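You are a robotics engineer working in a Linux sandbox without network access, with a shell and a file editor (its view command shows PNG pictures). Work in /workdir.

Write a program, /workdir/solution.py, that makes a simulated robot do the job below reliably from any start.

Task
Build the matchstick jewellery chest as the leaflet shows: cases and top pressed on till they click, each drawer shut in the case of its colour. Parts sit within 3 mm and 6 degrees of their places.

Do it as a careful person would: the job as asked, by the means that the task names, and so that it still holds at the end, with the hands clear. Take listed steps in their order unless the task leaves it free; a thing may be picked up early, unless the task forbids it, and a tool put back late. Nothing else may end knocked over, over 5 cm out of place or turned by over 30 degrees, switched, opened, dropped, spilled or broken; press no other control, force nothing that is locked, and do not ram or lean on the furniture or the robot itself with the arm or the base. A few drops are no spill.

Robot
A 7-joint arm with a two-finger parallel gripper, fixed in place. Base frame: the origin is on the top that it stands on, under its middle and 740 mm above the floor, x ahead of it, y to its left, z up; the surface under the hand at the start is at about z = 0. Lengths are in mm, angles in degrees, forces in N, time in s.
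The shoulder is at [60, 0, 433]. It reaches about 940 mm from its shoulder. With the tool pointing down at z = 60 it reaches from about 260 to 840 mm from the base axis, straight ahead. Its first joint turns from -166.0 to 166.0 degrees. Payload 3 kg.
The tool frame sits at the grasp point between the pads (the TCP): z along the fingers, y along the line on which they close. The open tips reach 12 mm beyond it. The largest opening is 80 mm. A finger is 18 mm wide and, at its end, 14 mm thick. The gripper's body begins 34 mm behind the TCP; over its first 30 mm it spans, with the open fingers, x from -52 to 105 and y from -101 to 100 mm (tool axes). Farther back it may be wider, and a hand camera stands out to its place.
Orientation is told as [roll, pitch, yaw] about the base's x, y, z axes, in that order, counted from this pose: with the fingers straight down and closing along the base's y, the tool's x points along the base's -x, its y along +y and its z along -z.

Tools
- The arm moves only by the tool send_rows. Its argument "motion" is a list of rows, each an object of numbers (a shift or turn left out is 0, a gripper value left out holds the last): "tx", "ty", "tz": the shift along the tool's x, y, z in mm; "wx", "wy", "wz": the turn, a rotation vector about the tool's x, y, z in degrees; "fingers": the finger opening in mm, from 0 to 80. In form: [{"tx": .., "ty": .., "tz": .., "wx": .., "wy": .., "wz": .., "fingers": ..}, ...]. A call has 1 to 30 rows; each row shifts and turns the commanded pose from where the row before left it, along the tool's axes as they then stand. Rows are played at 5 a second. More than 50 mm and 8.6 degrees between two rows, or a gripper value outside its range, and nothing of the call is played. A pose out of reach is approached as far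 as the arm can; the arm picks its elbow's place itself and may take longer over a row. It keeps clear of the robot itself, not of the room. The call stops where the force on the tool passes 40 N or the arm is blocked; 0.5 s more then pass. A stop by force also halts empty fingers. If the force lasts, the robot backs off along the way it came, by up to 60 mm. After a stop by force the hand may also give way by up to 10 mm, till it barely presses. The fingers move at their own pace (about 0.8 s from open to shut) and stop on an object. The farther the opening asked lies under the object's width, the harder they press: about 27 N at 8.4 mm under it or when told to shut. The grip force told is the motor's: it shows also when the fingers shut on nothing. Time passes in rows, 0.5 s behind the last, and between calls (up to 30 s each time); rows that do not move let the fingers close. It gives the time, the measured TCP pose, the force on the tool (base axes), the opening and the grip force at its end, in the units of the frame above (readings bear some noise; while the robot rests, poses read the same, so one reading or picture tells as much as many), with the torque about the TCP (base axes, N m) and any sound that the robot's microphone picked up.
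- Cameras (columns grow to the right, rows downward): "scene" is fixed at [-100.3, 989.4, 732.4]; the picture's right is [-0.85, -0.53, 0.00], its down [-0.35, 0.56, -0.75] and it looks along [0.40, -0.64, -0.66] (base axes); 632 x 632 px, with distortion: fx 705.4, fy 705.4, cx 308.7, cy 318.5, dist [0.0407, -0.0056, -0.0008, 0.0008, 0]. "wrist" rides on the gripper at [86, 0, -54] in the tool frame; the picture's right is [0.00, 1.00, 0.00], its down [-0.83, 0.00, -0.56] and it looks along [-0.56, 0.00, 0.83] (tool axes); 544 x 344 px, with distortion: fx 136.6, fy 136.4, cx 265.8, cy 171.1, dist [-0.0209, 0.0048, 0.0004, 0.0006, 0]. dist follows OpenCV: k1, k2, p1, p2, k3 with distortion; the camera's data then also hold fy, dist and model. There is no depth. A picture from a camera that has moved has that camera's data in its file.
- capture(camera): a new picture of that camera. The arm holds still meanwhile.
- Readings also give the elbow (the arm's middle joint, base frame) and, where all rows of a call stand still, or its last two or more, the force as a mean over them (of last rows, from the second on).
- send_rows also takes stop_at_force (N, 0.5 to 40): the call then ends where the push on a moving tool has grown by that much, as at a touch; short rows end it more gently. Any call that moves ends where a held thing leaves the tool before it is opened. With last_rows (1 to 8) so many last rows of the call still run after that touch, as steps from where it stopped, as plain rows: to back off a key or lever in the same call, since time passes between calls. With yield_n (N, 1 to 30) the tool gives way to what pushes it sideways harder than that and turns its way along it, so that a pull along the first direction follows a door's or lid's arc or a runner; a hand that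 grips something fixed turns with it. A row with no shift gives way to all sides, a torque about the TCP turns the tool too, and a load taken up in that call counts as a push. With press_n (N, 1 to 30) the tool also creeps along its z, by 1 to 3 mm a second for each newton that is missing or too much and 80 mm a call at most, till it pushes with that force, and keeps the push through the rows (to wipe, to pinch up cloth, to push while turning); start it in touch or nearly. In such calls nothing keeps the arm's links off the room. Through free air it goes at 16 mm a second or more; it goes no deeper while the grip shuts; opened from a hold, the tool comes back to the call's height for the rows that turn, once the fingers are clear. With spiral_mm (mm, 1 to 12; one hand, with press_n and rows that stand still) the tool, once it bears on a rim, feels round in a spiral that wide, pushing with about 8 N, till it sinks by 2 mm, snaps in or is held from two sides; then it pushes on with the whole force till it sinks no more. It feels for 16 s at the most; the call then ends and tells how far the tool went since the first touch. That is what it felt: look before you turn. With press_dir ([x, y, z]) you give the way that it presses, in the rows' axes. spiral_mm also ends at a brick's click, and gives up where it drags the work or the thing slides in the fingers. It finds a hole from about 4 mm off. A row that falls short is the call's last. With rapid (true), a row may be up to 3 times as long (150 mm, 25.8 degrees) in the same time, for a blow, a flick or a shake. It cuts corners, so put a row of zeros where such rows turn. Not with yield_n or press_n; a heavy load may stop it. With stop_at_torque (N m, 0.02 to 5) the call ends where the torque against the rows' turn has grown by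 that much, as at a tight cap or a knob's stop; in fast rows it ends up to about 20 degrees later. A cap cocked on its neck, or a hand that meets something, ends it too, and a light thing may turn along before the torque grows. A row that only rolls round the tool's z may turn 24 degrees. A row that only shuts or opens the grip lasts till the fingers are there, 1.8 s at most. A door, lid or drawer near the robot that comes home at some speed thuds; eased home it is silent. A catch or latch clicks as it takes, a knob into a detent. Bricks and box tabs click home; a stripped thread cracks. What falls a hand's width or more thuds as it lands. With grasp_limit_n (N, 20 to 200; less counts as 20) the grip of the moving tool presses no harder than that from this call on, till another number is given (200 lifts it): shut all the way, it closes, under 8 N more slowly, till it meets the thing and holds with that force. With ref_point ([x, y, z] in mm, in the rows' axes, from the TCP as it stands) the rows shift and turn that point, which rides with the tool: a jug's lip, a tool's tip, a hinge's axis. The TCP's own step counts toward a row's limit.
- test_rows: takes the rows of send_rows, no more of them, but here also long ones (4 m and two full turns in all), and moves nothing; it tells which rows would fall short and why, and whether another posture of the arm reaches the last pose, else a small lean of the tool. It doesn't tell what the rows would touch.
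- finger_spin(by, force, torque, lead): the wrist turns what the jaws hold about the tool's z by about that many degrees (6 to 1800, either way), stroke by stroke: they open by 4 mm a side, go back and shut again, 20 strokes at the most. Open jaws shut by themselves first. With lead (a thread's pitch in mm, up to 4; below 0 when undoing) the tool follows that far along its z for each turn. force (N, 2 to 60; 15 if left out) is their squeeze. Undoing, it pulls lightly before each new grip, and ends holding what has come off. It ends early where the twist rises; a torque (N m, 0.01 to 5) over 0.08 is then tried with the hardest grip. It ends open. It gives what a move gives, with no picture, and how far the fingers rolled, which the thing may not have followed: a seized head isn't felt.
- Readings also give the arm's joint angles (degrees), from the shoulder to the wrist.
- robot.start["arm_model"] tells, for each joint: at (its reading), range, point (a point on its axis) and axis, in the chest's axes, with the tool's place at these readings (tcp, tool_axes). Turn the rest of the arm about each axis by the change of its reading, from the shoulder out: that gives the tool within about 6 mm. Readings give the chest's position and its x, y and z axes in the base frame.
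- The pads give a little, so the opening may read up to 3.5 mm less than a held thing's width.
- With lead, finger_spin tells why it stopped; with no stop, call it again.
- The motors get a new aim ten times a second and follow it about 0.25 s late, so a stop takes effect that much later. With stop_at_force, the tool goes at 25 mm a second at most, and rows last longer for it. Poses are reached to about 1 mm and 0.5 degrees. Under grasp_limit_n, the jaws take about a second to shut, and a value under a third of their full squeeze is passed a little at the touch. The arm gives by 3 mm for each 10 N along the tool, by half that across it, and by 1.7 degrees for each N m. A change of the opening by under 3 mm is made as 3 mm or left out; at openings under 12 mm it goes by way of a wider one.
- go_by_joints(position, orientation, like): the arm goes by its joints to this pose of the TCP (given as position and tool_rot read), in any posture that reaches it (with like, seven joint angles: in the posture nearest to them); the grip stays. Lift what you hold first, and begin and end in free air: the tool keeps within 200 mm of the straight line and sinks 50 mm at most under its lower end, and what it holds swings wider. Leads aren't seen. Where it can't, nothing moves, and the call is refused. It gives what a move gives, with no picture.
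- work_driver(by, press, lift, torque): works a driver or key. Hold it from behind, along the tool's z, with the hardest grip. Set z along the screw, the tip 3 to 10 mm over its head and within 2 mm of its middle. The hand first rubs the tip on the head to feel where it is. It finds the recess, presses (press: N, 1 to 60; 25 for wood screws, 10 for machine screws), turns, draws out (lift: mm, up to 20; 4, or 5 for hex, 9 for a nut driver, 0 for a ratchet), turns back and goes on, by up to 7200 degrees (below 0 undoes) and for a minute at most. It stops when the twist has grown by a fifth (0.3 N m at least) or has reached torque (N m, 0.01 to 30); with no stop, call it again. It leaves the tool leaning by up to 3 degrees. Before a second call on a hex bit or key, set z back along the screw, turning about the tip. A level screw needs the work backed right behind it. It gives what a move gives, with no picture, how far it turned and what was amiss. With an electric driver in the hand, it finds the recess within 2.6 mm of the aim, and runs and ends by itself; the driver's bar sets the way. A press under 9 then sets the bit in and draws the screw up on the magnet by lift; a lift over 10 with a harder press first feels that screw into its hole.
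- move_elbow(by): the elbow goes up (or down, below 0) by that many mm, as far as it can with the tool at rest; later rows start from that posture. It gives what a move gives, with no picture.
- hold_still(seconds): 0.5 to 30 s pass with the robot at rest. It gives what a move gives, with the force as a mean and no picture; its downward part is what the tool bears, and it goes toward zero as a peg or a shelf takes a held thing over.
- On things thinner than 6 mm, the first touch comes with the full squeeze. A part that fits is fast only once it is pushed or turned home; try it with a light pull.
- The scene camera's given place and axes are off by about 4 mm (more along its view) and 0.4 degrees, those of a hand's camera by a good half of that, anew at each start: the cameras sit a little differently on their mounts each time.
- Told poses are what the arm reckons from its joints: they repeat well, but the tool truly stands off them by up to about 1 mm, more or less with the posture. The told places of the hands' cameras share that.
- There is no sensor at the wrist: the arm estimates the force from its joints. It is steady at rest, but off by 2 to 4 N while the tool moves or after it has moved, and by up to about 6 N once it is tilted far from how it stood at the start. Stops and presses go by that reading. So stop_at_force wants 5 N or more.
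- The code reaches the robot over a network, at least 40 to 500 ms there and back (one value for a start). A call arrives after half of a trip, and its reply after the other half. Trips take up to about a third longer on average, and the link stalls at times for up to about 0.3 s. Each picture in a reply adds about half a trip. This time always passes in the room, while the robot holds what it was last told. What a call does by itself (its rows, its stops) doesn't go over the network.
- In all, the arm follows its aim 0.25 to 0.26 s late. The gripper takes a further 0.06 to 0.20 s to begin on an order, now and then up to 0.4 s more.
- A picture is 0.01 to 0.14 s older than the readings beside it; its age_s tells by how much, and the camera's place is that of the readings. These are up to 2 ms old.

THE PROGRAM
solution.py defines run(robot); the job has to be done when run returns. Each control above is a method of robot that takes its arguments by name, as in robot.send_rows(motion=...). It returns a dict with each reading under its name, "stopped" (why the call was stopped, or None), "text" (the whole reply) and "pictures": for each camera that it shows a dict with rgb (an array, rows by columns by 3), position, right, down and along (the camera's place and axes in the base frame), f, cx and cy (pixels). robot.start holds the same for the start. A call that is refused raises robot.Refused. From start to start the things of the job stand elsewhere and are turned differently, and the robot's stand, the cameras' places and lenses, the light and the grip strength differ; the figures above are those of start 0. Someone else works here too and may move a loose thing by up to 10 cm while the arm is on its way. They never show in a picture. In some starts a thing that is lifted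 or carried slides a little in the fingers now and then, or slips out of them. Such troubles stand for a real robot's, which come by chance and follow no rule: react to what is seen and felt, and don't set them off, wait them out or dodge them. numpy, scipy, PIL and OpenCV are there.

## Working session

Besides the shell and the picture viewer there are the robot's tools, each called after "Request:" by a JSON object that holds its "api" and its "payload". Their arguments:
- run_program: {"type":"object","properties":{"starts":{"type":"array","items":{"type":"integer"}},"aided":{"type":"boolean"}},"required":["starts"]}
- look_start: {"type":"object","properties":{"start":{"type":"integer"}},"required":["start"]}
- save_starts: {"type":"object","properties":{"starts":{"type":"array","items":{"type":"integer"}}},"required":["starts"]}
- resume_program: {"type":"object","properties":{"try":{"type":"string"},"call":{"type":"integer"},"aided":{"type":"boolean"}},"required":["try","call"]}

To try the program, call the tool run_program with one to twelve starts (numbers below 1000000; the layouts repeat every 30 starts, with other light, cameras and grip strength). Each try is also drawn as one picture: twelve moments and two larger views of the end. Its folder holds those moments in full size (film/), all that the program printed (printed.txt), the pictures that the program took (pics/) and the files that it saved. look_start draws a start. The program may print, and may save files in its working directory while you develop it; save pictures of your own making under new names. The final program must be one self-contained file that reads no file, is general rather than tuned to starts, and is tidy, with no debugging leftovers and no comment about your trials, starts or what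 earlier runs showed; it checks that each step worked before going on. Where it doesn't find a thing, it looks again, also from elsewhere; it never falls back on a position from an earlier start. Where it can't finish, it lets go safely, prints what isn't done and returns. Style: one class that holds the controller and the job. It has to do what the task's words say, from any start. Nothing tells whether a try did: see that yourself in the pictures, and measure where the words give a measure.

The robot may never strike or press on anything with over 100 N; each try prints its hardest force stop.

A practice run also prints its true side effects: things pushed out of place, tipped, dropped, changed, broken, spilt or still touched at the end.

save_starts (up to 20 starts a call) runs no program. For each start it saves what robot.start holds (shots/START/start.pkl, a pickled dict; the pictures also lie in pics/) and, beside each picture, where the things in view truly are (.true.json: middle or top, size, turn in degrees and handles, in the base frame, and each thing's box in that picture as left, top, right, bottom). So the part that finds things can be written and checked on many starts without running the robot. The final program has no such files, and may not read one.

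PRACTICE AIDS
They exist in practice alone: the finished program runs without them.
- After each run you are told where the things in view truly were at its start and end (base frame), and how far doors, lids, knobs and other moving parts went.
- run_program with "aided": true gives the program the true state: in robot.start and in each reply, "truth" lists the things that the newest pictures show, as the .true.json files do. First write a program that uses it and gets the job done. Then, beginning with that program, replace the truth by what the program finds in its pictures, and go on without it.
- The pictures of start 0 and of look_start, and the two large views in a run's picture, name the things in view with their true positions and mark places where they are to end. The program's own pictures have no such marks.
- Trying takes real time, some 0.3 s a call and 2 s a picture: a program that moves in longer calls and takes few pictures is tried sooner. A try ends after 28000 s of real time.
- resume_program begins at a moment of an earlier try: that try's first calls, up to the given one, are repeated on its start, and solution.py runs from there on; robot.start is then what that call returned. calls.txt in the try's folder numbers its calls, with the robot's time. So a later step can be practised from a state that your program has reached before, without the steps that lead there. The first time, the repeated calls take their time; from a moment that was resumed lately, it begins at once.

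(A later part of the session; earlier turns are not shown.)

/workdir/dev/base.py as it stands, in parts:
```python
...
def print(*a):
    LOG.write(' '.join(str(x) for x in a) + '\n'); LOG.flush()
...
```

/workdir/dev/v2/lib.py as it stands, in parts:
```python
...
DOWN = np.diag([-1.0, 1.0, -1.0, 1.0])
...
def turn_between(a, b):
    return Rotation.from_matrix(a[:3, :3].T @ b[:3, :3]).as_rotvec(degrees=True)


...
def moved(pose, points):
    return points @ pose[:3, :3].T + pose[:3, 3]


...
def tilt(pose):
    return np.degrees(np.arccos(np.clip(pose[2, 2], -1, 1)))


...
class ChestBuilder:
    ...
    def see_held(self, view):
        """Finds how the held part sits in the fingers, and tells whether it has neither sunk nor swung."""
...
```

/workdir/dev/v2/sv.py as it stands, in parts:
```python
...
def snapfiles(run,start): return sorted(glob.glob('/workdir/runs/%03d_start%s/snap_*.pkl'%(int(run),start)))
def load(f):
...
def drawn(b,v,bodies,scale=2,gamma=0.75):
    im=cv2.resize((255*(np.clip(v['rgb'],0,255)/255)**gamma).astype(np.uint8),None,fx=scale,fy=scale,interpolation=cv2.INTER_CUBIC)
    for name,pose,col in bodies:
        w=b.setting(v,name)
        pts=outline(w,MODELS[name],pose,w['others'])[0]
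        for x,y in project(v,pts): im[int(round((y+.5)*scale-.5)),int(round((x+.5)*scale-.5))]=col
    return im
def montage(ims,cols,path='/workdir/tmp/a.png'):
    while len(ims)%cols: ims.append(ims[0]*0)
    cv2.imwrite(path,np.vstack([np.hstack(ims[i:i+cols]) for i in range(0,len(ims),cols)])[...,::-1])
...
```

```bash
cd /workdir/dev/v2; cat > t37.py <<'E'
from sv import *
np.set_printoptions(suppress=True,precision=1,linewidth=200)
ims=[]
for st,k in ((1026,105),(1026,106),(1026,128),(1028,204),(1028,208),(1028,209)):
    b,v,s=load(snapfiles(41,st)[k]); ih=b.in_hand; ok=b.see_held(v); t=[t for t in s['truth'] if t['name']=='little mirror'][0]
    c=lambda p: (moved(b.pose@p,np.array([0,0,33]))-t['centre'],round(tilt(b.pose@p)))
    print(st,k,s['tag'],ok,'grip',np.r_[inv(ih)[:3,3],turn_between(np.eye(4),inv(ih)@DOWN)],'err',*c(ih),*c(b.in_hand),t['tilt'],b.opening)
    ims.append(drawn(b,v,[('mirror',b.pose@ih,(0,255,255)),('mirror',b.pose@b.in_hand,(255,0,255))],3)[470:870,570:1030])
montage(ims,3)
E
export OMP_NUM_THREADS=1; python t37.py; sed -n '/SLID 208/,$p' /workdir/runs/041_start1028/log.txt | grep -v "^  \(chest\|held\)" | cut -c1-110 | awk '!(/pushed False/ && c++>2)' | head -14
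```

```text
1026 105 bring False grip [ 0.   0.  41.4  0.  55.   0. ] err [1.3 0.6 1.6] 0 [7.5 0.5 2.4] 2 2 55.5
1026 106 line_up False grip [ 0.2  0.  41.5 -0.1 55.   0.1] err [1.4 0.2 1.5] 0 [  5.3   0.1 -10.8] 5 2 55.5
1026 128 put_on False grip [-0.1  0.1 42.4  0.1 15.  -0.1] err [-0.1  0.1  0.3] 0 [ 0.4  0.3 -1.6] 3 0 56.1
1028 204 bring False grip [12.8 -0.  42.3  0.  75.   0. ] err [-1.5  0.4  1.2] 0 [-14.    0.4   2.5] 24 0 54.7
1028 208 put_on True grip [12.6 -0.2 42.3 -0.1 75.2  0.1] err [-0.9  0.5  1.8] 0 [-0.9  0.5  1.8] 0 0 54.7
1028 209 line_up True grip [11.1 -0.2 35.  -0.1 69.5  0.1] err [-0.   1.1  4.3] 0 [-2.1  1.   4.5] 0 6 54.7
  SLID 208 [ 2.2 -0.   7.1  5.8] 15.7/0.46 15.8/0.47 15.7/0.47 7.3/0.31 0.2/0.15 16.5/0.48 20.2/0.49 20.9/0.49
  pushed False [  1.4   0.9 -13.4] 8N
  pushed False [  1.4   0.9 -13.4] 8N
  SLID 210 [-5.4  0.  14.9 -3.1] -6.8/0.02 -1.2/0.13 -2.8/0.08 -2.3/0.09 -2.3/0.09 0.0/0.00 0.0/0.00 3.9/0.22 
PRINT Trouble: the mirror cannot be lined up with its seat.
  SLID 211 [-2.7  0.   2.8 -1.6] 5.4/0.23 7.5/0.25 10.6/0.30 10.5/0.30 11.0/0.30 -7.2/0.02 BAD [-5.8  0.1 -2.7
  FOUND 216 mirror [-93.3 149.9   3.8] err [-0.7  0.7  0.2] a-0 t90/90 1.22
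  FOUND 237 right cone [ 136.7 -305.3    0.2] err [-0.1  1.2 -0.9] a0 t0/0 1.20
  looked 46 224s True [([-60.0, 149.0, 4.0], 90)]
take mirror [13.2 -0.  42. ] [179.8 -25.   -0.   69.5] #1443 t3097
 hover 258 mirror 0.82/0.32 BAD [-7.9  0.5  0.5] a1 t90/90
  SLID 259 [-0.3  0.1  7.5  0.4] 13.4/0.39 21.3/0.50 20.4/0.48 7.6/0.30 0.7/0.17 24.3/0.55 23.6/0.54 24.6/0.55
  pushed False [0.7 0.6 1.3] 8N
PLACED mirror 263 [-0.1 -0.1  0.1  0.1  0.2  0. ] err [-0.8  1.3 -0.7] a-0 t0/0 #1486 t3171
```

View /workdir/tmp/a.png

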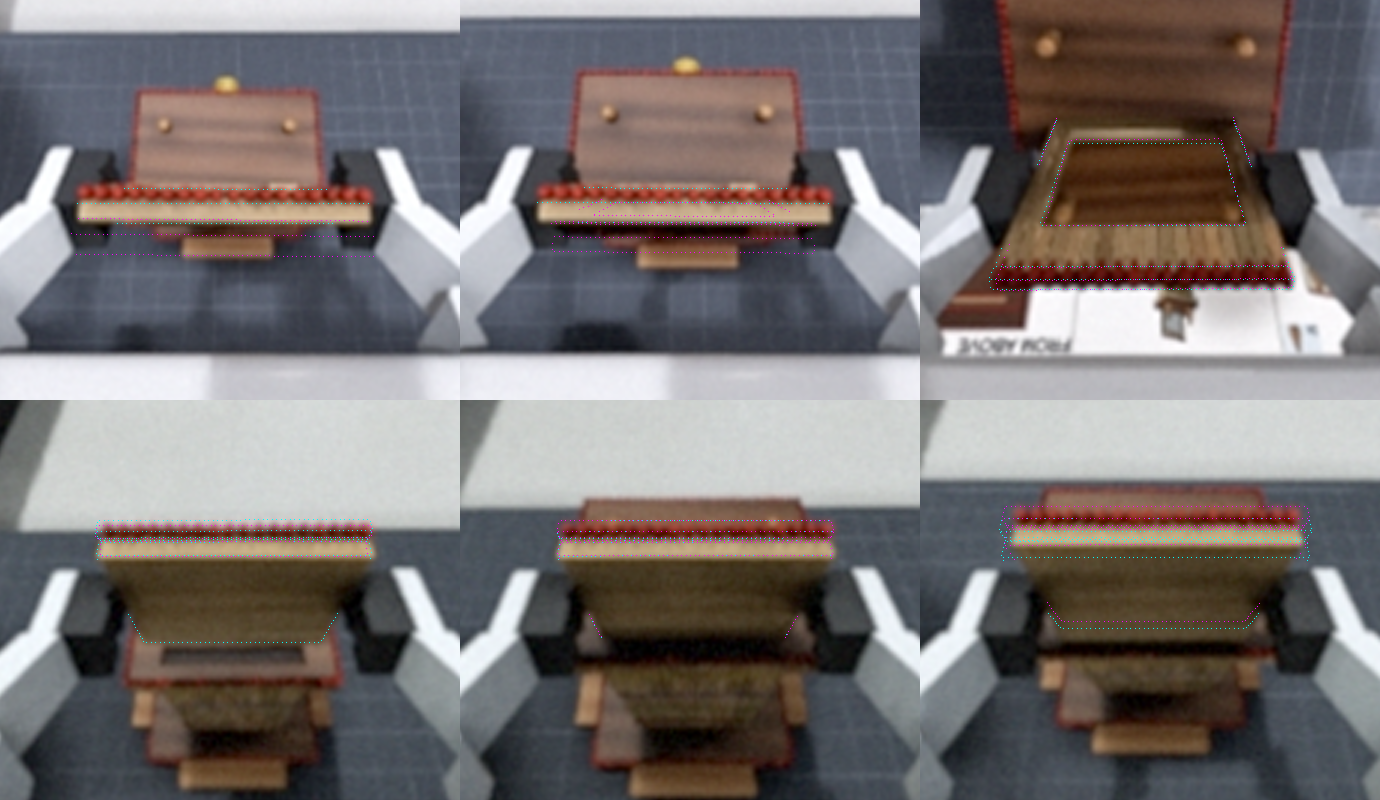

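```bash
cd /workdir/dev/v2 && ls -la && wc -l geo.py vis.py models.py job.py && cat make.py
```

```text
total 2752
drwxr-xr-x 2 agent agent    4096 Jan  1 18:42 .
drwxr-xr-x 4 agent agent    4096 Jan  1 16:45 ..
-rw-r--r-- 1 agent agent    7826 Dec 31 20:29 b2.py
-rw-r--r-- 1 agent agent    6808 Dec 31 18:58 bundle.py
-rw-r--r-- 1 agent agent    1758 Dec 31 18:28 common.py
-rw-r--r-- 1 agent agent     960 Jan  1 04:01 crops.py
-rw-r--r-- 1 agent agent    2311 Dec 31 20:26 dims.json
-rw-r--r-- 1 agent agent    2175 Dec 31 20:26 dims_old.json
-rw-r--r-- 1 agent agent    7574 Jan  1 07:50 dry.py
-rw-r--r-- 1 agent agent     671 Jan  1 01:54 dry2.py
-rw-r--r-- 1 agent agent     957 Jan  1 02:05 dry3.py
-rw-r--r-- 1 agent agent    1368 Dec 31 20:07 exp1.py
-rw-r--r-- 1 agent agent    1174 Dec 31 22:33 exp2.py
-rw-r--r-- 1 agent agent    1560 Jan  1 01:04 exp3.py
-rw-r--r-- 1 agent agent    1370 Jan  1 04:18 exp4.py
-rw-r--r-- 1 agent agent    1357 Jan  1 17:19 exp5.py
-rw-r--r-- 1 agent agent    2951 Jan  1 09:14 geo.py
-rw-r--r-- 1 agent agent    1662 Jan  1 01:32 ik.py
-rw-r--r-- 1 agent agent   58716 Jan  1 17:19 job.py
-rw-r--r-- 1 agent agent   39585 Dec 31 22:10 job_028.py
-rw-r--r-- 1 agent agent   41050 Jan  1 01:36 job_031.py
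-rw-r--r-- 1 agent agent   45514 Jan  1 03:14 job_034.py
-rw-r--r-- 1 agent agent   50469 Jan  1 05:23 job_036.py
-rw-r--r-- 1 agent agent   52523 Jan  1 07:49 job_037.py
-rw-r--r-- 1 agent agent   56227 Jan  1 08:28 job_038.py
-rw-r--r-- 1 agent agent   57315 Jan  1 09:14 job_039.py
-rw-r--r-- 1 agent agent   57794 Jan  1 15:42 job_040.py
-rw-r--r-- 1 agent agent   84382 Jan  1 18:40 lib.py
-rw-r--r-- 1 agent agent   83399 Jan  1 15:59 lib_old.py
-rw-r--r-- 1 agent agent     328 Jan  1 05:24 make.py
-rw-r--r-- 1 agent agent     674 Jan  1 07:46 mem.py
-rw-r--r-- 1 agent agent     696 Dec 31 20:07 mkres.py
-rw-r--r-- 1 agent agent    3192 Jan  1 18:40 models.py
-rw-r--r-- 1 agent agent    3131 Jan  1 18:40 models_040.py
-rw-r--r-- 1 agent agent    4100 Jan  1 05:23 models_param.py
-rw-r--r-- 1 agent agent     322 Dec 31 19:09 only_survey.py
-rw-r--r-- 1 agent agent     820 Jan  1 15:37 pv.py
-rw-r--r-- 1 agent agent     725 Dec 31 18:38 res.py
-rw-r--r-- 1 agent agent    2003 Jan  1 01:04 res_state.py
-rw-r--r-- 1 agent agent 1554119 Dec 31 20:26 resid.pkl
-rw-r--r-- 1 agent agent    1403 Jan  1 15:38 rp.py
-rw-r--r-- 1 agent agent    7495 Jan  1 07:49 spy.py
-rw-r--r-- 1 agent agent  131470 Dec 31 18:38 state.pkl
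-rw-r--r-- 1 agent agent   29362 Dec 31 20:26 state2.pkl
-rw-r--r-- 1 agent agent    2026 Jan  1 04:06 sv.py
-rw-r--r-- 1 agent agent     629 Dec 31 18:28 t1.py
-rw-r--r-- 1 agent agent    1495 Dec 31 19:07 t10.py
-rw-r--r-- 1 agent agent     774 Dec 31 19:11 t11.py
-rw-r--r-- 1 agent agent    1028 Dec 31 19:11 t12.py
-rw-r--r-- 1 agent agent     822 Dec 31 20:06 t13.py
-rw-r--r-- 1 agent agent    1170 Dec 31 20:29 t14.py
-rw-r--r-- 1 agent agent    1636 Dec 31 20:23 t15.py
-rw-r--r-- 1 agent agent     895 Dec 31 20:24 t16.py
-rw-r--r-- 1 agent agent    1049 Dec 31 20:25 t17.py
-rw-r--r-- 1 agent agent     725 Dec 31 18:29 t2.py
-rw-r--r-- 1 agent agent     782 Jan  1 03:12 t20.py
-rw-r--r-- 1 agent agent     687 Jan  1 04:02 t21.py
-rw-r--r-- 1 agent agent    1250 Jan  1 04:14 t22.py
-rw-r--r-- 1 agent agent     821 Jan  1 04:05 t23.py
-rw-r--r-- 1 agent agent     715 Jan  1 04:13 t24.py
-rw-r--r-- 1 agent agent    1078 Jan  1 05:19 t25.py
-rw-r--r-- 1 agent agent     958 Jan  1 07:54 t26.py
-rw-r--r-- 1 agent agent     599 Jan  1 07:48 t27.py
-rw-r--r-- 1 agent agent     535 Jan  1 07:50 t28.py
-rw-r--r-- 1 agent agent    1189 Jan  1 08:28 t29.py
-rw-r--r-- 1 agent agent     923 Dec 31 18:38 t3.py
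-rw-r--r-- 1 agent agent     775 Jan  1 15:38 t30.py
-rw-r--r-- 1 agent agent    1796 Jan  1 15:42 t31.py
-rw-r--r-- 1 agent agent     980 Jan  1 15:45 t32.py
-rw-r--r-- 1 agent agent    1073 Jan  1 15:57 t33.py
-rw-r--r-- 1 agent agent    3323 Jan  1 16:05 t34.py
-rw-r--r-- 1 agent agent    1117 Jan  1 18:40 t35.py
-rw-r--r-- 1 agent agent    1044 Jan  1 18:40 t36.py
-rw-r--r-- 1 agent agent     658 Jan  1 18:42 t37.py
-rw-r--r-- 1 agent agent    1441 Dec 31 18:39 t4.py
-rw-r--r-- 1 agent agent    1232 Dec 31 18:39 t5.py
-rw-r--r-- 1 agent agent     997 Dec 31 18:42 t6.py
-rw-r--r-- 1 agent agent    1363 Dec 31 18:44 t7.py
-rw-r--r-- 1 agent agent    2488 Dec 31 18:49 t8.py
-rw-r--r-- 1 agent agent     857 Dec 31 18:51 t9.py
-rw-r--r-- 1 agent agent    1296 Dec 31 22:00 tb.py
-rw-r--r-- 1 agent agent     770 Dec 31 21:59 tb2.py
-rw-r--r-- 1 agent agent    1678 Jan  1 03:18 th.py
-rw-r--r-- 1 agent agent    1083 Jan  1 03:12 th2.py
-rw-r--r-- 1 agent agent     727 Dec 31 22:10 tk.py
-rw-r--r-- 1 agent agent     621 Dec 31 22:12 tl.py
-rw-r--r-- 1 agent agent    1184 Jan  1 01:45 tm.py
-rw-r--r-- 1 agent agent     626 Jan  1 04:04 tp.py
-rw-r--r-- 1 agent agent    1460 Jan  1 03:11 ts.py
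-rw-r--r-- 1 agent agent    1807 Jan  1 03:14 ts2.py
-rw-r--r-- 1 agent agent     718 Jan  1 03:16 ts3.py
-rw-r--r-- 1 agent agent     806 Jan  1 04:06 ts4.py
-rw-r--r-- 1 agent agent   19559 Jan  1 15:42 vis.py
-rw-r--r-- 1 agent agent   18078 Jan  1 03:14 vis_034.py
-rw-r--r-- 1 agent agent   19712 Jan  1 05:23 vis_036.py
-rw-r--r-- 1 agent agent   19383 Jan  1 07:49 vis_037.py
-rw-r--r-- 1 agent agent   19419 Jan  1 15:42 vis_040.py
   84 geo.py
  374 vis.py
   48 models.py
 1087 job.py
 1593 total
import sys
geo=open('geo.py').read(); vis=open('vis.py').read().split('\n',2)[2]; mod=open('models.py').read().split('\n',1)[1]
out=geo.rstrip('\n')+'\n\n'+vis.rstrip('\n')+'\n\n\n'+mod+open('job.py').read()
open('lib.py','w').write(out)
open('/workdir/solution.py','w').write(out+''.join(open(f).read() for f in sys.argv[1:]))
```

```bash
cd /workdir/dev/v2 && sed -n 1,520p job.py
```

```text
HERE = np.eye(4)
BOARD = (-120, 180), (-340, 340)
BOARD_TOP = 27
LEAFLET_NEAR, LEAFLET_FAR = 197, 222
SEATS = {'foot': frame()}
SEATS.update({c + ' case': frame((0, 0, 14.2 + 30 * k)) for k, c in enumerate(COLOURS)})
SEATS['top'] = frame((0, 0, 134.2))
SEATS.update({c + ' drawer': frame((-2.5, 0, 21.4 + 30 * k)) for k, c in enumerate(COLOURS)})
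SEATS.update({'mirror': frame((19.3, 0, 141.8)), 'left cone': frame((-11.4, 27, 149)),
              'right cone': frame((-11.4, -27, 149))})
BOUNDS = {'foot': ((-45, 45), (-52, 52), (0, 18)), 'case': ((-29, 29), (-29, 29), (0, 34)),
          'top': ((-29, 29), (-42, 42), (0, 25)), 'drawer': ((-40, 26), (-23, 23), (0, 19)),
          'mirror': ((-3, 3), (-28, 28), (0, 66)), 'cone': ((-8.5, 8.5), (-8.5, 8.5), (0, 35))}
WIDTHS = {'case': (58, 58), 'top': (58, 84), 'drawer': (53, 46), 'mirror': (6, 56), 'cone': (17, 17)}
CLICKING = ('case', 'top')
DEPTHS = {'case': 4, 'top': 4, 'mirror': 7, 'cone': 10}
STAND_OFFS = {'case': 32, 'top': 28, 'mirror': 48, 'cone': 32}
SAG = 12
SECONDS_PER_PART = 1800
ON_END = ((90, 0), (-90, 0), (0, 90), (0, -90))
STEADY_ENDS = {'case': ON_END, 'top': ON_END[2:], 'drawer': ON_END[1:], 'mirror': ON_END[:2], 'cone': ((104, 0),)}
TUMBLES = {'case': (*ON_END, (180, 0)), 'top': (*ON_END, (166, 0)), 'drawer': (*ON_END[1:], (180, 0)),
           'mirror': ON_END, 'cone': ((104, 0),)}
# For each kind: the best pitch of the tool, and the costs of its yaws and of the points that it may hold.
GRIPS = {'case': (0, {0: 0, 180: 1}, {(0, 0, 21): 0, (-10, 0, 21): 1, (10, 0, 21): 1, (0, 0, 29): 2}),
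         'top': (0, {90: 0, -90: 0}, {(0, 0, 7): 0, (0, -14, 7): 1, (0, 14, 7): 1, (0, -28, 7): 2, (0, 28, 7): 2}),
         'drawer': (0, {0: 0, 180: 0}, {(-2, 0, 10): 0, (-13, 0, 10): 0.5, (9, 0, 10): 0.5, (19, 0, 10): 1.5}),
         'mirror': (15, {0: 0, 180: 2, 90: 5, -90: 5}, {(0, 0, 42): 0, (0, 0, 55): 1}),
         'cone': (40, {180: 0, 0: 0}, {(-1.5, 0, 6): 0})}
INTERIM_GRIPS = {'case': (0, {90: 3, -90: 3}, {(0, y, z): z / 20 for y in (-20, 20) for z in (15, 25)}),
                 'drawer': (0, {90: 3, -90: 3}, {(0, -17, 10): 0, (0, 17, 10): 0}),
                 'mirror': (90, {0: 0, 180: 0}, {(0, 0, 28): 1, (0, 0, 14): 2})}
# For each kind: the x of its front, the y of the rim, the z range of the opening, and the turn that looks alike.
FRONTS = {'case': (-29, 26.5, (10, 25), 90), 'mirror': (-3, 25, (24, 49), 180)}
DRAWER_GRIP = tool((-25, 0, 16.5), 180, 60)
HAND = [box((-21, 21), (-101, 101), (-100, -34)), box((-54, -20), (-17, 17), (-84, -46)),
        box((-13.5, 13.5), (-22, 22), (-13, 13), frame((92, 0, -64.5), pitch=-34)),
        box((20, 95), (-12, 12), (-125, -72)), box((-50, 50), (-92, 50), (-160, -100)),
        box((-58, 58), (-58, 58), (-265, -150))]
CAMERA = np.array([86, 0, -54])
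CONE_WAIST = np.array([0, 0, 7.5])
OVER_BOARD = np.array([(u, v, 0) for u, v in ((130, -260), (-60, -230), (70, 0), (-40, 260), (120, 200), (-70, 0))])
ROUND_BOARD = np.array([(u, v, 0) for u, v in ((-210, 0), (-210, 220), (-210, -220), (30, 430), (30, -430))])


def kind(name):
    return name.split()[-1]


def corners(name, pose):
    return moved(pose, MODELS[name]['edges'][:, 0])


def resting(name, pitch=0, roll=0):
    """The part lying on level 0 with the given tilts, its middle over the origin."""
    pose = frame(pitch=pitch, roll=roll)
    return shifted(pose, -np.r_[moved(pose, MODELS[name]['middle'])[:2], corners(name, pose)[:, 2].min()])


def rests(name):
    """The ways in which the part may lie, upright first."""
    return [resting(name, *tilts) for tilts in ((0, 0), *TUMBLES[kind(name)])]


def twins(name, pose, yaws=range(0, 360, 30)):
    return [pose @ frame(yaw=yaw) for yaw in yaws] if kind(name) == 'cone' else [pose]


def room_for(name, pose, boxes):
    return gaps(*box(*BOUNDS[kind(name)], pose), *map(np.array, zip(*boxes))).min()


def tilt(pose):
    return np.degrees(np.arccos(np.clip(pose[2, 2], -1, 1)))


def apart(a, b):
    return norm(a[:3, 3] - b[:3, 3]) + norm(turn_between(a, b))


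def beside(pose, others):
    return any(norm((pose - other)[:3, 3]) < 45 for other in others)


def front_shade(view, name, pose):
    """How bright and brown a part's front is beside its rim: little at an opening or glass, 0.55 if it is not seen."""
    origin, (x, rim, (low, high), _) = view['place'][:3, 3], FRONTS[kind(name)]
    points = moved(pose, np.array(list(itertools.product([x], (-rim, rim, *range(-19, 20, 2)), np.linspace(low, high, 8)))))
    rays, distance, pixels = unit(points - origin), norm(points - origin, axis=1), project(view, points)
    hidden = cast(view['others'], origin, rays)[0] < distance
    if ((rays @ pose[:3, 0] < distance / 620) | hidden | ~within(view, pixels)).any():
        return 0.55
    shades = np.maximum(colours_at(view, points) @ [(1, 0.3), (0, 0.3), (-1, 0.3)], 0) + 4
    deepest = shades[16:][np.argsort(distance[16:])[:60]]
    return np.clip(min(deepest.mean(0) / shades[:16].mean(0)), 0.2, 0.8)


def facing(views, name, pose):
    """A case or the mirror, turned if the pictures show that its front is on another side."""
    if kind(name) not in FRONTS:
        return pose
    turns = [pose @ frame(yaw=yaw) for yaw in range(0, 360, FRONTS[kind(name)][3])]
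    return min(turns, key=lambda turn: sum(front_shade(view, name, turn) for view in views) + 0.12 * (turn is not turns[0]))


def spot_board(view, places, support, rough=None):
    """The board's pose, found by the foot in its cleats at one of the places, or None."""
    nest = MODELS['nest']
    seeds = spread_over(colourful(view, places, 15), [HERE], 15)
    nests = [search(view, nest, pose, pose, (4, 4, 0, 0, 0, 5), 7, 2)['pose'] for pose in hunt(view, nest, seeds, 5, 6)]
    poses = [pose @ frame(yaw=yaw) for pose in nests for yaw in (0, 90, 180, 270)]
    fits = [search(view, MODELS['bench'], pose, pose, (6, 6, 6, 0.5, 0.5, 2), 10, 2)
            for pose in poses if rough is None or norm(turn_between(pose, rough)) < 20]
    poses = [fit['pose'] for fit in sorted(fits, key=score) if fit['support'] > support]
    return frame((*poses[-1][:2, 3], BOARD_TOP), heading(poses[-1])) if poses else None


def width(name, grip):
    """How wide the part is between the fingers."""
    return WIDTHS[kind(name)][np.abs(grip[:2, 1]).argmax()]


def span(name, grip):
    """The opening with which the fingers pass the part."""
    return width(name, grip) + 8 + 22 * abs(grip[2, 1])


def fingertips(pose, opening):
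    """The height of the lowest point of the fingers."""
    return moved(pose, np.array(list(itertools.product((-9, 9), (-opening / 2 - 14, opening / 2 + 14), (12,)))))[:, 2].min()


class ChestBuilder:
    def __init__(self, robot):
        self.robot = robot
        self.random = np.random.default_rng(0)
        self.loose, self.lost = {}, {}
        self.built = ['foot']
        self.foot = self.board = self.holder = None
        self.held = self.in_hand = self.as_taken = self.taken_from = None
        self.clicked = False
        self.failed_grips, self.unreached = [], []
        self.shoulder = np.add(robot.start['chest position'], robot.start['arm_model']['point'][1])
        self.note(robot.start)
        self.aim, self.begun = self.pose, self.time
        self.mount = inv(self.pose) @ develop(robot.start['pictures']['wrist'])['place']

    # ---- the arm

    def note(self, reply):
        roll, pitch, yaw = reply['tool_rot']
        self.pose = tool(reply['position'], yaw, pitch, roll)
        self.force = np.array(reply['ft_force'])
        self.opening = reply['opening']
        self.joints = np.array(reply['joint angles'])
        self.time = reply['time_s']
        return reply

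    def slipped(self):
        return self.held and self.opening < width(self.held, inv(self.in_hand)) - 4

    def play(self, rows, **options):
        for first in range(0, len(rows), 30):
            reply = self.note(self.robot.send_rows(motion=rows[first:first + 30], **options))
            self.clicked |= 'snap' in reply['text']
            cut_short = reply['stopped'] or 'out of reach' in reply['text']
            if cut_short:
                self.aim = self.pose
            if self.slipped():
                raise RuntimeError(f'the {self.held} slipped out of the fingers')
            if cut_short:
                raise RuntimeError('the arm was stopped on its way')
        return reply

    def follow(self, legs, **options):
        """Moves through free air along legs of poses, the first of which is where the arm is aimed now."""
        rows = [row for poses in legs for row in rows_through(poses) + [{}]]
        self.aim = legs[-1][-1]
        reply = self.play(rows + [{}], **options)
        self.aim = blend(self.aim, self.pose, [0.3 if apart(self.aim, self.pose) < 3 else 1])[0]
        return reply

    def move(self, goal, step=15, **options):
        count = max(1, norm(goal[:3, 3] - self.aim[:3, 3]) / step, norm(turn_between(self.aim, goal)) / 8)
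        return self.follow([blend(self.aim, goal, np.linspace(0, 1, int(np.ceil(count)) + 1))], **options)

    def settle(self, goal, within=0.45):
        for _ in range(3):
            self.move(goal, 6)
            if np.abs(goal - self.pose)[:3, 3].max() < within and norm(turn_between(self.pose, goal)) < 0.5:
                break

    def nudge(self, by):
        """Shifts the aim a little, also against something in the way."""
        start, self.aim = self.aim, shifted(self.aim, by)
        return self.play(rows_through([start, self.aim]))

    def fingers(self, opening):
        return self.play([{'fingers': float(opening)}])

    def wrists(self, poses):
        axis = poses[:, :3, 2]
        flange = poses[:, :3, 3] - 207 * axis
        side = self.shoulder + (0, 0, 290) + (flange - self.shoulder) * (0.3, 0.3, 0) - flange
        return flange + 88 * unit(side - axis * (side * axis).sum(1, keepdims=True))

    def stretch(self, poses):
        return norm(self.wrists(poses) - self.shoulder, axis=1)

    def bend(self, poses):
        """How much more the tool points toward the base than the forearm does, and how far it points aside."""
        reach = self.wrists(poses) - self.shoulder
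        length, way = norm(reach, axis=1), (poses[:, :2, 2] @ (1, 1j)) * np.conj(unit(reach[:, :2]) @ (1, 1j))
        forearm = np.arccos(-reach[:, 2] / length) - np.arccos(np.minimum(1, (length ** 2 + 47600) / (786 * length)))
        return np.degrees(forearm - np.arcsin(way.real)) - 12, np.degrees(np.abs(np.arcsin(way.imag)))

    def postures(self, poses):
        """The joint angles with which the arm, moving them least, would pass through the poses."""
        arm, passed = self.robot.start['arm_model'], [self.joints]
        for pose in poses:
            link, axes, points = frame(self.robot.start['chest position']), [], []
            for axis, point, angle in zip(np.array(arm['axis']), np.array(arm['point']), passed[-1] - arm['at']):
                turn = cv2.Rodrigues(np.radians(angle) * axis)[0]
                link[:3] = link[:3] @ np.r_[np.c_[turn, point - turn @ point], [(0, 0, 0, 1)]]
                axes.append(link[:3, :3] @ axis)
                points.append(moved(link, point))
            link[:3] = link[:3] @ np.r_[np.r_[arm['tool_axes'], [arm['tcp']]].T, [(0, 0, 0, 1)]]
            rates = np.c_[np.radians(np.cross(axes, link[:3, 3] - points)), axes].T
            wanted = np.r_[(pose - link)[:3, 3], link[:3, :3] @ turn_between(link, pose)]
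            passed.append(passed[-1] + np.linalg.pinv(rates) @ wanted)
        return np.array(passed)

    def angles(self, pose):
        """Yaw, pitch and roll, and how far the yaw lies from the middle of the wrist's range."""
        turn = pose @ DOWN
        sines, cosines = (turn[1, 0], -turn[2, 0], turn[2, 1]), (turn[0, 0], norm(turn[2, 1:3]), turn[2, 2])
        yaw, pitch, roll = np.degrees(np.arctan2(sines, cosines))
        x, y, _ = pose[:3, 3] - 207 * pose[:3, 2] - self.shoulder
        middle = np.degrees(np.arctan2(y, x)) + 45
        wound = (yaw - middle + 180) % 360 - 180
        return middle + wound, pitch, roll, abs(wound)

    # ---- keeping clear

    def places(self):
        return {**self.loose, **{name: self.foot @ SEATS[name] for name in self.built}}

    def boxes(self, skip=None):
        bounds = {**BOUNDS, 'top': (*BOUNDS['top'][:2], (0, 15))} if 'top' in self.built else BOUNDS
        return [box(*bounds[kind(name)], pose) for name, pose in self.places().items() if name != skip]

    def things(self, skip=None, leaflet=LEAFLET_NEAR):
        """Boxes round the parts, the cleats, the leaflet and the mirror's holder."""
        fixed = [box((-57, 57), (-64, 64), (0, 10), self.board),
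                 box((0, 60), (-400, 400), (0, 400), self.board @ frame((leaflet, 0, -BOARD_TOP), pitch=36))]
        if self.holder is not None and skip != 'mirror':
            fixed.append(box((-10, 10), (-34, 34), (0, 10), self.holder))
        return fixed + self.boxes(skip)

    def obstacles(self, skip=None, leaflet=LEAFLET_NEAR):
        """Boxes round the board, the table, the robot's base and the things. A missing part may lie on the chest."""
        boxes = [box(*BOARD, (-60, 0), self.board), box((-2000, 2000), (-2000, 2000), (-90, -BOARD_TOP), self.board),
                 box((-200, 152), (-133, 218), (0, 103))] + self.things(skip, leaflet)
        if self.lost and skip is None and len(self.built) > 1:
            boxes.append(box((-30, 30), (-42, 42), (0, max(SEATS[name][2, 3] for name in self.built) + 66), self.foot))
        return boxes

    def clearance(self, poses, obstacles, opening, load=()):
        """For each pose and obstacle, the gap to the hand and its load, up to 20 mm."""
        solids = HAND + list(load)
        for side, (z, thick) in itertools.product((-1, 1), (((-4, 12), 15), ((-12, -4), 21), ((-34, -12), 27))):
            solids.append(box((-9, 9), (side * opening / 2, side * (opening / 2 + thick)), z))
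        wrists = np.tile(np.eye(4), (len(poses), 1, 1, 1))
        wrists[:, 0, :3, 3] = self.wrists(poses)
        mine = np.concatenate([poses[:, None] @ np.array([s[0] for s in solids]), wrists], 1)
        halves = np.array([s[1] for s in solids] + [(58, 58, 58)])
        others, sizes = (np.array(column) for column in zip(*obstacles))
        inside = np.einsum('psok,okl->psol', mine[:, :, None, :3, 3] - others[:, :3, 3], others[:, :3, :3])
        result = (np.abs(inside) - sizes).max(-1) - norm(halves, axis=1)[:, None]
        p, s, o = np.nonzero(result < 20)
        result[p, s, o] = gaps(mine[p, s], halves[s], others[o], sizes[o])
        return np.minimum(result.min(1), 20)

    def comfort(self, poses, opening, skip=None):
        """How well hand and arm fit at these poses: under 0 they do not, 1 is ample."""
        poses = np.array(poses)
        if any(apart(poses[-1], goal) < 25 for goal in self.unreached):
            return -1
        free, stretch = self.clearance(poses, self.obstacles(skip), opening).min(0), self.stretch(poses)
        (_, pitch, _, wound), (inward, aside) = self.angles(poses[0]), self.bend(poses)
        return min(1, free[:2].min() - 0.3, (free[2:].min() - 1.5) / 4, (stretch.min() - 230) / 50, (714 - stretch.max()) / 8,
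                   (155 - wound + 0.7 * min(0, pitch)) / 10, (86 - abs(pitch)) / 4, (20 + inward + aside / 4).min() / 8)

    @staticmethod
    def poses_of(states):
        poses = np.tile(np.eye(4), (len(states), 1, 1))
        poses[:, :3, 3] = states[:, :3]
        poses[:, :3, :3] = Rotation.from_euler('ZYX', states[:, 3:], degrees=True).as_matrix()
        return poses @ DOWN

    def sweep(self, a, b, step=25, turn=8):
        count = max(1, norm((b - a)[:3]) / step, np.abs(b - a)[3:].sum() / turn)
        return self.poses_of(np.linspace(a, b, int(np.ceil(count)) + 1))

    def plan(self, goal, room, sway, flare, bend):
        """A low, short way to goal as a list of states: x, y, z, yaw, pitch, roll."""
        ends = np.array([self.aim, goal])
        first, last = (np.r_[pose[:3, 3], self.angles(pose)[:3]] for pose in ends)
        obstacles = self.obstacles() + [box(*BOARD, (0, 55 if self.lost else 22), self.board)]
        load = [box(*BOUNDS[kind(self.held)], self.in_hand)] if self.held else []
        obstacles += [(shifted(pose, (0, 0, SAG)), halves) for pose, halves in self.things() if self.held]
        end_gaps = self.clearance(ends, obstacles, self.opening, load)
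        end_stretch, end_bend = self.stretch(ends), self.bend(ends)[0]

        def free(poses):
            away, stretch = norm(poses[:, None, :3, 3] - ends[:, :3, 3], axis=2), self.stretch(poses)
            wanted = np.minimum(15, (end_gaps - 1.5 + flare * away[..., None]).min(1))
            return ((stretch > np.minimum(room, (end_stretch - 15 + 0.1 * away).min(1))) & (stretch < 716)
                    & (self.bend(poses)[0] > np.minimum(bend, (end_bend - 4 + 0.15 * away).min(1)))
                    & (self.clearance(poses, obstacles, self.opening, load) > wanted).all(1))

        def passable(a, b):
            return free(self.sweep(a, b, 12, 5)).all()

        if passable(first, last):
            return [first, last]
        draw = self.random
        spread = moved(self.board, draw.uniform((-170, -340, 40), (180, 340, 330), (5000, 3)))
        turns = first[3:] + np.clip(draw.uniform(-0.2, 1.2, (5000, 1)), 0, 1) * (last - first)[3:]
        turns += draw.normal(0, (sway, sway / 2, 0), turns.shape)
        near = [end + draw.normal(0, reach, (150, 6)) * (1, 1, 1, sway / 60, sway / 120, 0)
                for end in (first, last) for reach in (15, 40)]
        states = np.concatenate([np.c_[spread, turns], *near])
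        states = np.concatenate([[first, last], *(batch[free(self.poses_of(batch))] for batch in np.split(states, 8))])
        lengths, neighbours = cKDTree(states).query(states, min(24, len(states)))
        i, j = np.repeat(np.arange(len(states)), neighbours.shape[1]), neighbours.ravel()
        u, v, z = moved(inv(self.board), states[:, :3]).T
        toll = 1 + bool(self.held) * (np.abs(z) / 100 + 2 * ((u < -90) | (u > 150) | (np.abs(v) > 310)))
        costs = 1 + lengths.ravel() * (toll[i] + toll[j])
        for _ in range(80):
            graph = csr_matrix((costs, (i, j)), (len(states), len(states)))
            previous = dijkstra(graph, directed=False, indices=1, return_predecessors=True)[1]
            if previous[0] < 0:
                return None
            way = [0]
            while way[-1] != 1:
                way.append(previous[way[-1]])
            blocked = [(a, b) for a, b in zip(way, way[1:]) if not passable(states[a], states[b])]
            for a, b in blocked:
                costs[(i == a) & (j == b) | (i == b) & (j == a)] = np.inf
            if not blocked:
                route = [0]
                while route[-1] != 1:
                    route.append(next(k for k in way[::-1] if passable(states[route[-1]], states[k])))
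                return list(states[route])
        return None

    def routes(self, goal):
        """Ways to goal, each a list of legs. Those that end with the wrist nearly flipped come last."""
        awkward = []
        for limits in ((290, 0, 0.3), (290, 15, 0.2), (290, 25, 0.1), (330, 30, 0.1), (270, 40, 0.05), (250, 50, 0)):
            for bend in (-90, 5):
                states = self.plan(goal, *limits, bend)
                if states is None:
                    break
                legs = list(zip(states, states[1:]))
                joints = self.postures(np.concatenate([self.sweep(*leg) for leg in legs]))[-1]
                if abs(joints[4]) - joints[5] < 75:
                    yield legs
                else:
                    awkward.append((abs(joints[4]) - joints[5], legs))
        yield from (legs for _, legs in sorted(awkward, key=lambda route: route[0]))

    def travel(self, goal):
        """Goes to goal round everything that is known, and tells whether there was a way."""
        for legs in self.routes(goal):
            trial = [row for leg in legs for row in rows_through(self.sweep(*leg, 150, 30))]
            if 'fall short' not in self.robot.test_rows(motion=trial[:30])['text']:
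                self.follow([self.sweep(*leg) for leg in legs])
                if abs(self.joints[2]) > 12:
                    self.note(self.robot.move_elbow(by=300))
                    self.aim = self.pose
                return True
        self.unreached.append(goal)
        return False

    # ---- seeing

    def picture(self):
        self.note(self.robot.hold_still(seconds=0.5))
        view = develop(self.robot.capture(camera='wrist')['pictures']['wrist'])
        return {**view, 'hand': self.pose, 'place': self.pose @ self.mount, 'fingers': (hand_shape(self.opening), self.pose)}

    def setting(self, view, *names):
        """The view, told of all known bodies but those named."""
        places = {**self.places(), 'cleats': self.board, 'holder': self.holder if 'mirror' in self.built else None}
        if self.held:
            places[self.held] = view['hand'] @ self.in_hand
        others = [(MODELS[name], pose) for name, pose in places.items() if pose is not None and name not in names]
        others.append(view['fingers'])
        return among(view, others + [(MODELS['board'], self.board)] * ('board' not in names), others)

    def find_board(self):
        """Finds the board roughly, with the arm drawn back and aside where that is needed to see it."""
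        places = np.mgrid[-900:900:10, -900:900:10, BOARD_TOP:BOARD_TOP + 1].reshape(3, -1).T
        bearing = np.degrees(np.arctan2(self.pose[1, 3], self.pose[0, 3]))
        for turn, camera in itertools.product((None, 0, -25, 25), ('scene', 'wrist')):
            if turn is not None:
                self.move(frame(yaw=bearing + turn) @ tool((400, 0, 420), 0, -20))
            view = among(develop(self.robot.capture(camera=camera)['pictures'][camera]), [])
            self.board = self.foot = spot_board(view, places[norm(places, axis=1) < 900], 0.45)
            if self.board is not None:
                return
        raise RuntimeError('the work board is not in sight')

    def calibrate(self):
        """Finds the board exactly, and how the hand's camera sits on its mount."""
        views, found = [], False
        for yaw, pitch, x, z in ((0, 0, -20, 130), (-30, 25, 20, 90), (45, 0, 0, 85), (120, 0, 0, 85), (180, 45, 0, 85)):
            if self.travel(self.board @ tool((x, 0, z), yaw, pitch)):
                view = self.picture()
                views.append(among(view, [view['fingers']]))
                if not found:
                    near = moved(self.board, np.mgrid[-48:49:6, -48:49:6, 0:1].reshape(3, -1).T)
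                    board = spot_board(views[-1], near, 0.35, self.board)
                    found = board is not None
                    self.board = self.foot = board if found else self.board
        fit = refine(views, MODELS['bench'], self.board, self.board, (4, 4, 0.7, 0, 0, 1), self.board, (8, 6, 4, 3, 2, 2),
                     mount=(2.5, 2.5, 2.5, 0.3, 0.3, 0.3))
        if len(views) < 3 or fit['support'] < 0.25:
            raise RuntimeError('the foot is not seen clearly')
        self.board = self.foot = fit['pose']
        self.mount = fit['mount'] @ self.mount
        return [{**view, 'place': view['hand'] @ self.mount} for view in views[::-1]]

    def plain(self, view, name, pose):
        """Whether the picture would show the part well if it lay at pose."""
        origin, points = view['place'][:3, 3], corners(name, pose)
        distance = norm(points - origin, axis=1)
        unhidden = cast(view['others'], origin, unit(points - origin))[0] > distance - 8
        return (unhidden & within(view, project(view, points), 6) & (distance < 330)).mean() > 0.8

    def askew(self, name, pose):
        """Whether the part does not lie flat, or touches something on which it may be propped up."""
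        flat = any(abs(tilt(pose) - tilt(rest)) < 1 for rest in rests(name))
        return not flat or room_for(name, pose, self.things(name)) < 3

    def model(self, name, pose):
        """How the part looks at pose: the mirror comes standing in a holder."""
        in_holder = self.holder is None or norm((pose - self.holder)[:3, 3]) < 8
        return MODELS['stand' if name == 'mirror' and tilt(pose) < 10 and in_holder else name]

    def shows(self, view, name, pose):
        """Whether the part is to be seen at pose."""
        view = self.setting(view, name)
        return resemblance(overlapping(view) if self.askew(name, pose) else view, self.model(name, pose), pose[None])[0] > 0.49

    def locate(self, views, name, pose):
        """Fits a resting part to the first picture, then to all that show it; gives a rating (0 for none) and the pose."""
        model, askew = self.model(name, pose), self.askew(name, pose)
        level = frame(moved(pose, model['middle']), heading(pose))
        spread = (3, 3, 3, 5, 5, 5) if askew else (3, 3, 0.3, 0, 0, 0 if kind(name) == 'cone' and tilt(pose) < 45 else 5)
        pose = search(views[0], model, pose, level, spread, 7, 4 if askew else 2)['pose']
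        views = views[:1] + [view for view in views[1:] if self.plain(view, name, pose)]
        pose = facing(views, name, pose)
        fit = refine(views, model, pose, level, spread, pose, (4, 3, 2))
        views += [overlapping(view) for view in views if askew]
        looks = {other: np.mean([resemblance(view, self.model(other, pose), fit['pose'][None]) for view in views])
                 for other in (name, *self.lost) if kind(other) == kind(name)}
        return (looks[name] + fit['support'] - 0.07 * askew) * (looks[name] >= max(looks.values())), fit['pose']

    def places_in(self, view, off_board):
        """A grid of places on the board, and on the table round it, that the picture shows from above."""
        grid = np.mgrid[-330:205:6, -540:540:6, 0:1].reshape(3, -1).T
        on_board = (np.abs(grid - (30, 0, 0)) < (150, 340, 1)).all(1)
        grid[~on_board, 2] = -BOARD_TOP
        places = moved(self.board, grid[on_board | off_board])
        return places[norm(places[:, :2] - view['place'][:2, 3], axis=1) < 1.2 * (view['place'][2, 3] - BOARD_TOP)]

    def lying(self, view, name, tumbled):
        """Poses in which the part seems to lie flat."""
        places, seeds = self.places_in(view, tumbled), []
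        for rest in rests(name)[:None if tumbled else 1]:
            rise = moved(rest, MODELS[name]['middle'])
            seeds.append(spread_over(colourful(view, places + rise, 7) - rise, [rest], 15))
        return hunt(view, MODELS[name], np.concatenate(seeds), 3, 4)

    def perched(self, view, name):
        """Poses in which the part seems to lie on other things or against them."""
        model, places, draw = MODELS[name], self.places_in(view, True), self.random
        places = np.r_[colourful(view, places + (0, 0, 15), 15), places[norm((places - self.foot[:3, 3])[:, :2], axis=1) < 75]]
        if not len(places):
            return []
        seeds = spread_over(np.zeros((1, 3)), [resting(name), *rests(name)], 5)
        seeds = seeds[draw.integers(len(seeds), size=150000)]
        sways = Rotation.from_rotvec(draw.normal(0, 18, (len(seeds), 3)), degrees=True)
        seeds[:, :3, :3] = sways.as_matrix() @ seeds[:, :3, :3]
        seeds[:, :3, 3] = draw.choice(places, len(seeds)) - seeds[:, :3, :3] @ model['middle']
        drop = dropper([body for body in view['others'] if body is not view['fingers']], model, view['place'][:3, 3])
        return [pose for pose in hunt(overlapping(view), model, drop(seeds), 3, 12, 6, drop) if self.askew(name, pose)]

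    def candidates(self, view, name, tumbled):
        poses = self.lying(view, name, tumbled) + (self.perched(view, name) if tumbled else [])
        if kind(name) == 'case':
            poses = [min((pose @ frame(yaw=yaw) for yaw in (0, 90, 180, 270)[:4 if tilt(pose) < 45 else 1]),
                         key=lambda pose: norm(turn_between(pose, self.lost[name]))) for pose in poses]
        if kind(name) in ('mirror', 'top'):
            poses += [pose @ frame(yaw=180) for pose in poses if tilt(pose) < 45]
        return [pose for k, pose in enumerate(poses) if all(apart(pose, other) > 8 for other in poses[:k])]

    def finds(self, views, names, tumbled, firsts=1):
        """Where the first pictures seem to show missing parts, as (rating, pose, name), the best borne out by all first."""
        known, finds = [self.setting(view) for view in views if names], []
        for k, name in itertools.product(range(len(known[:firsts])), names):
            for pose in self.candidates(known[k], name, tumbled):
                if all(apart(pose, other) > 5 for _, other, named in finds if named == name):
                    finds.append((*self.locate(known[k:] + known[:k], name, pose), name))
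        finds = [(rating, pose, name) for rating, pose, name in finds
                 if room_for(name, pose, self.obstacles(name, LEAFLET_FAR)) > -9]
        return sorted(finds, key=lambda find: -find[0])
```

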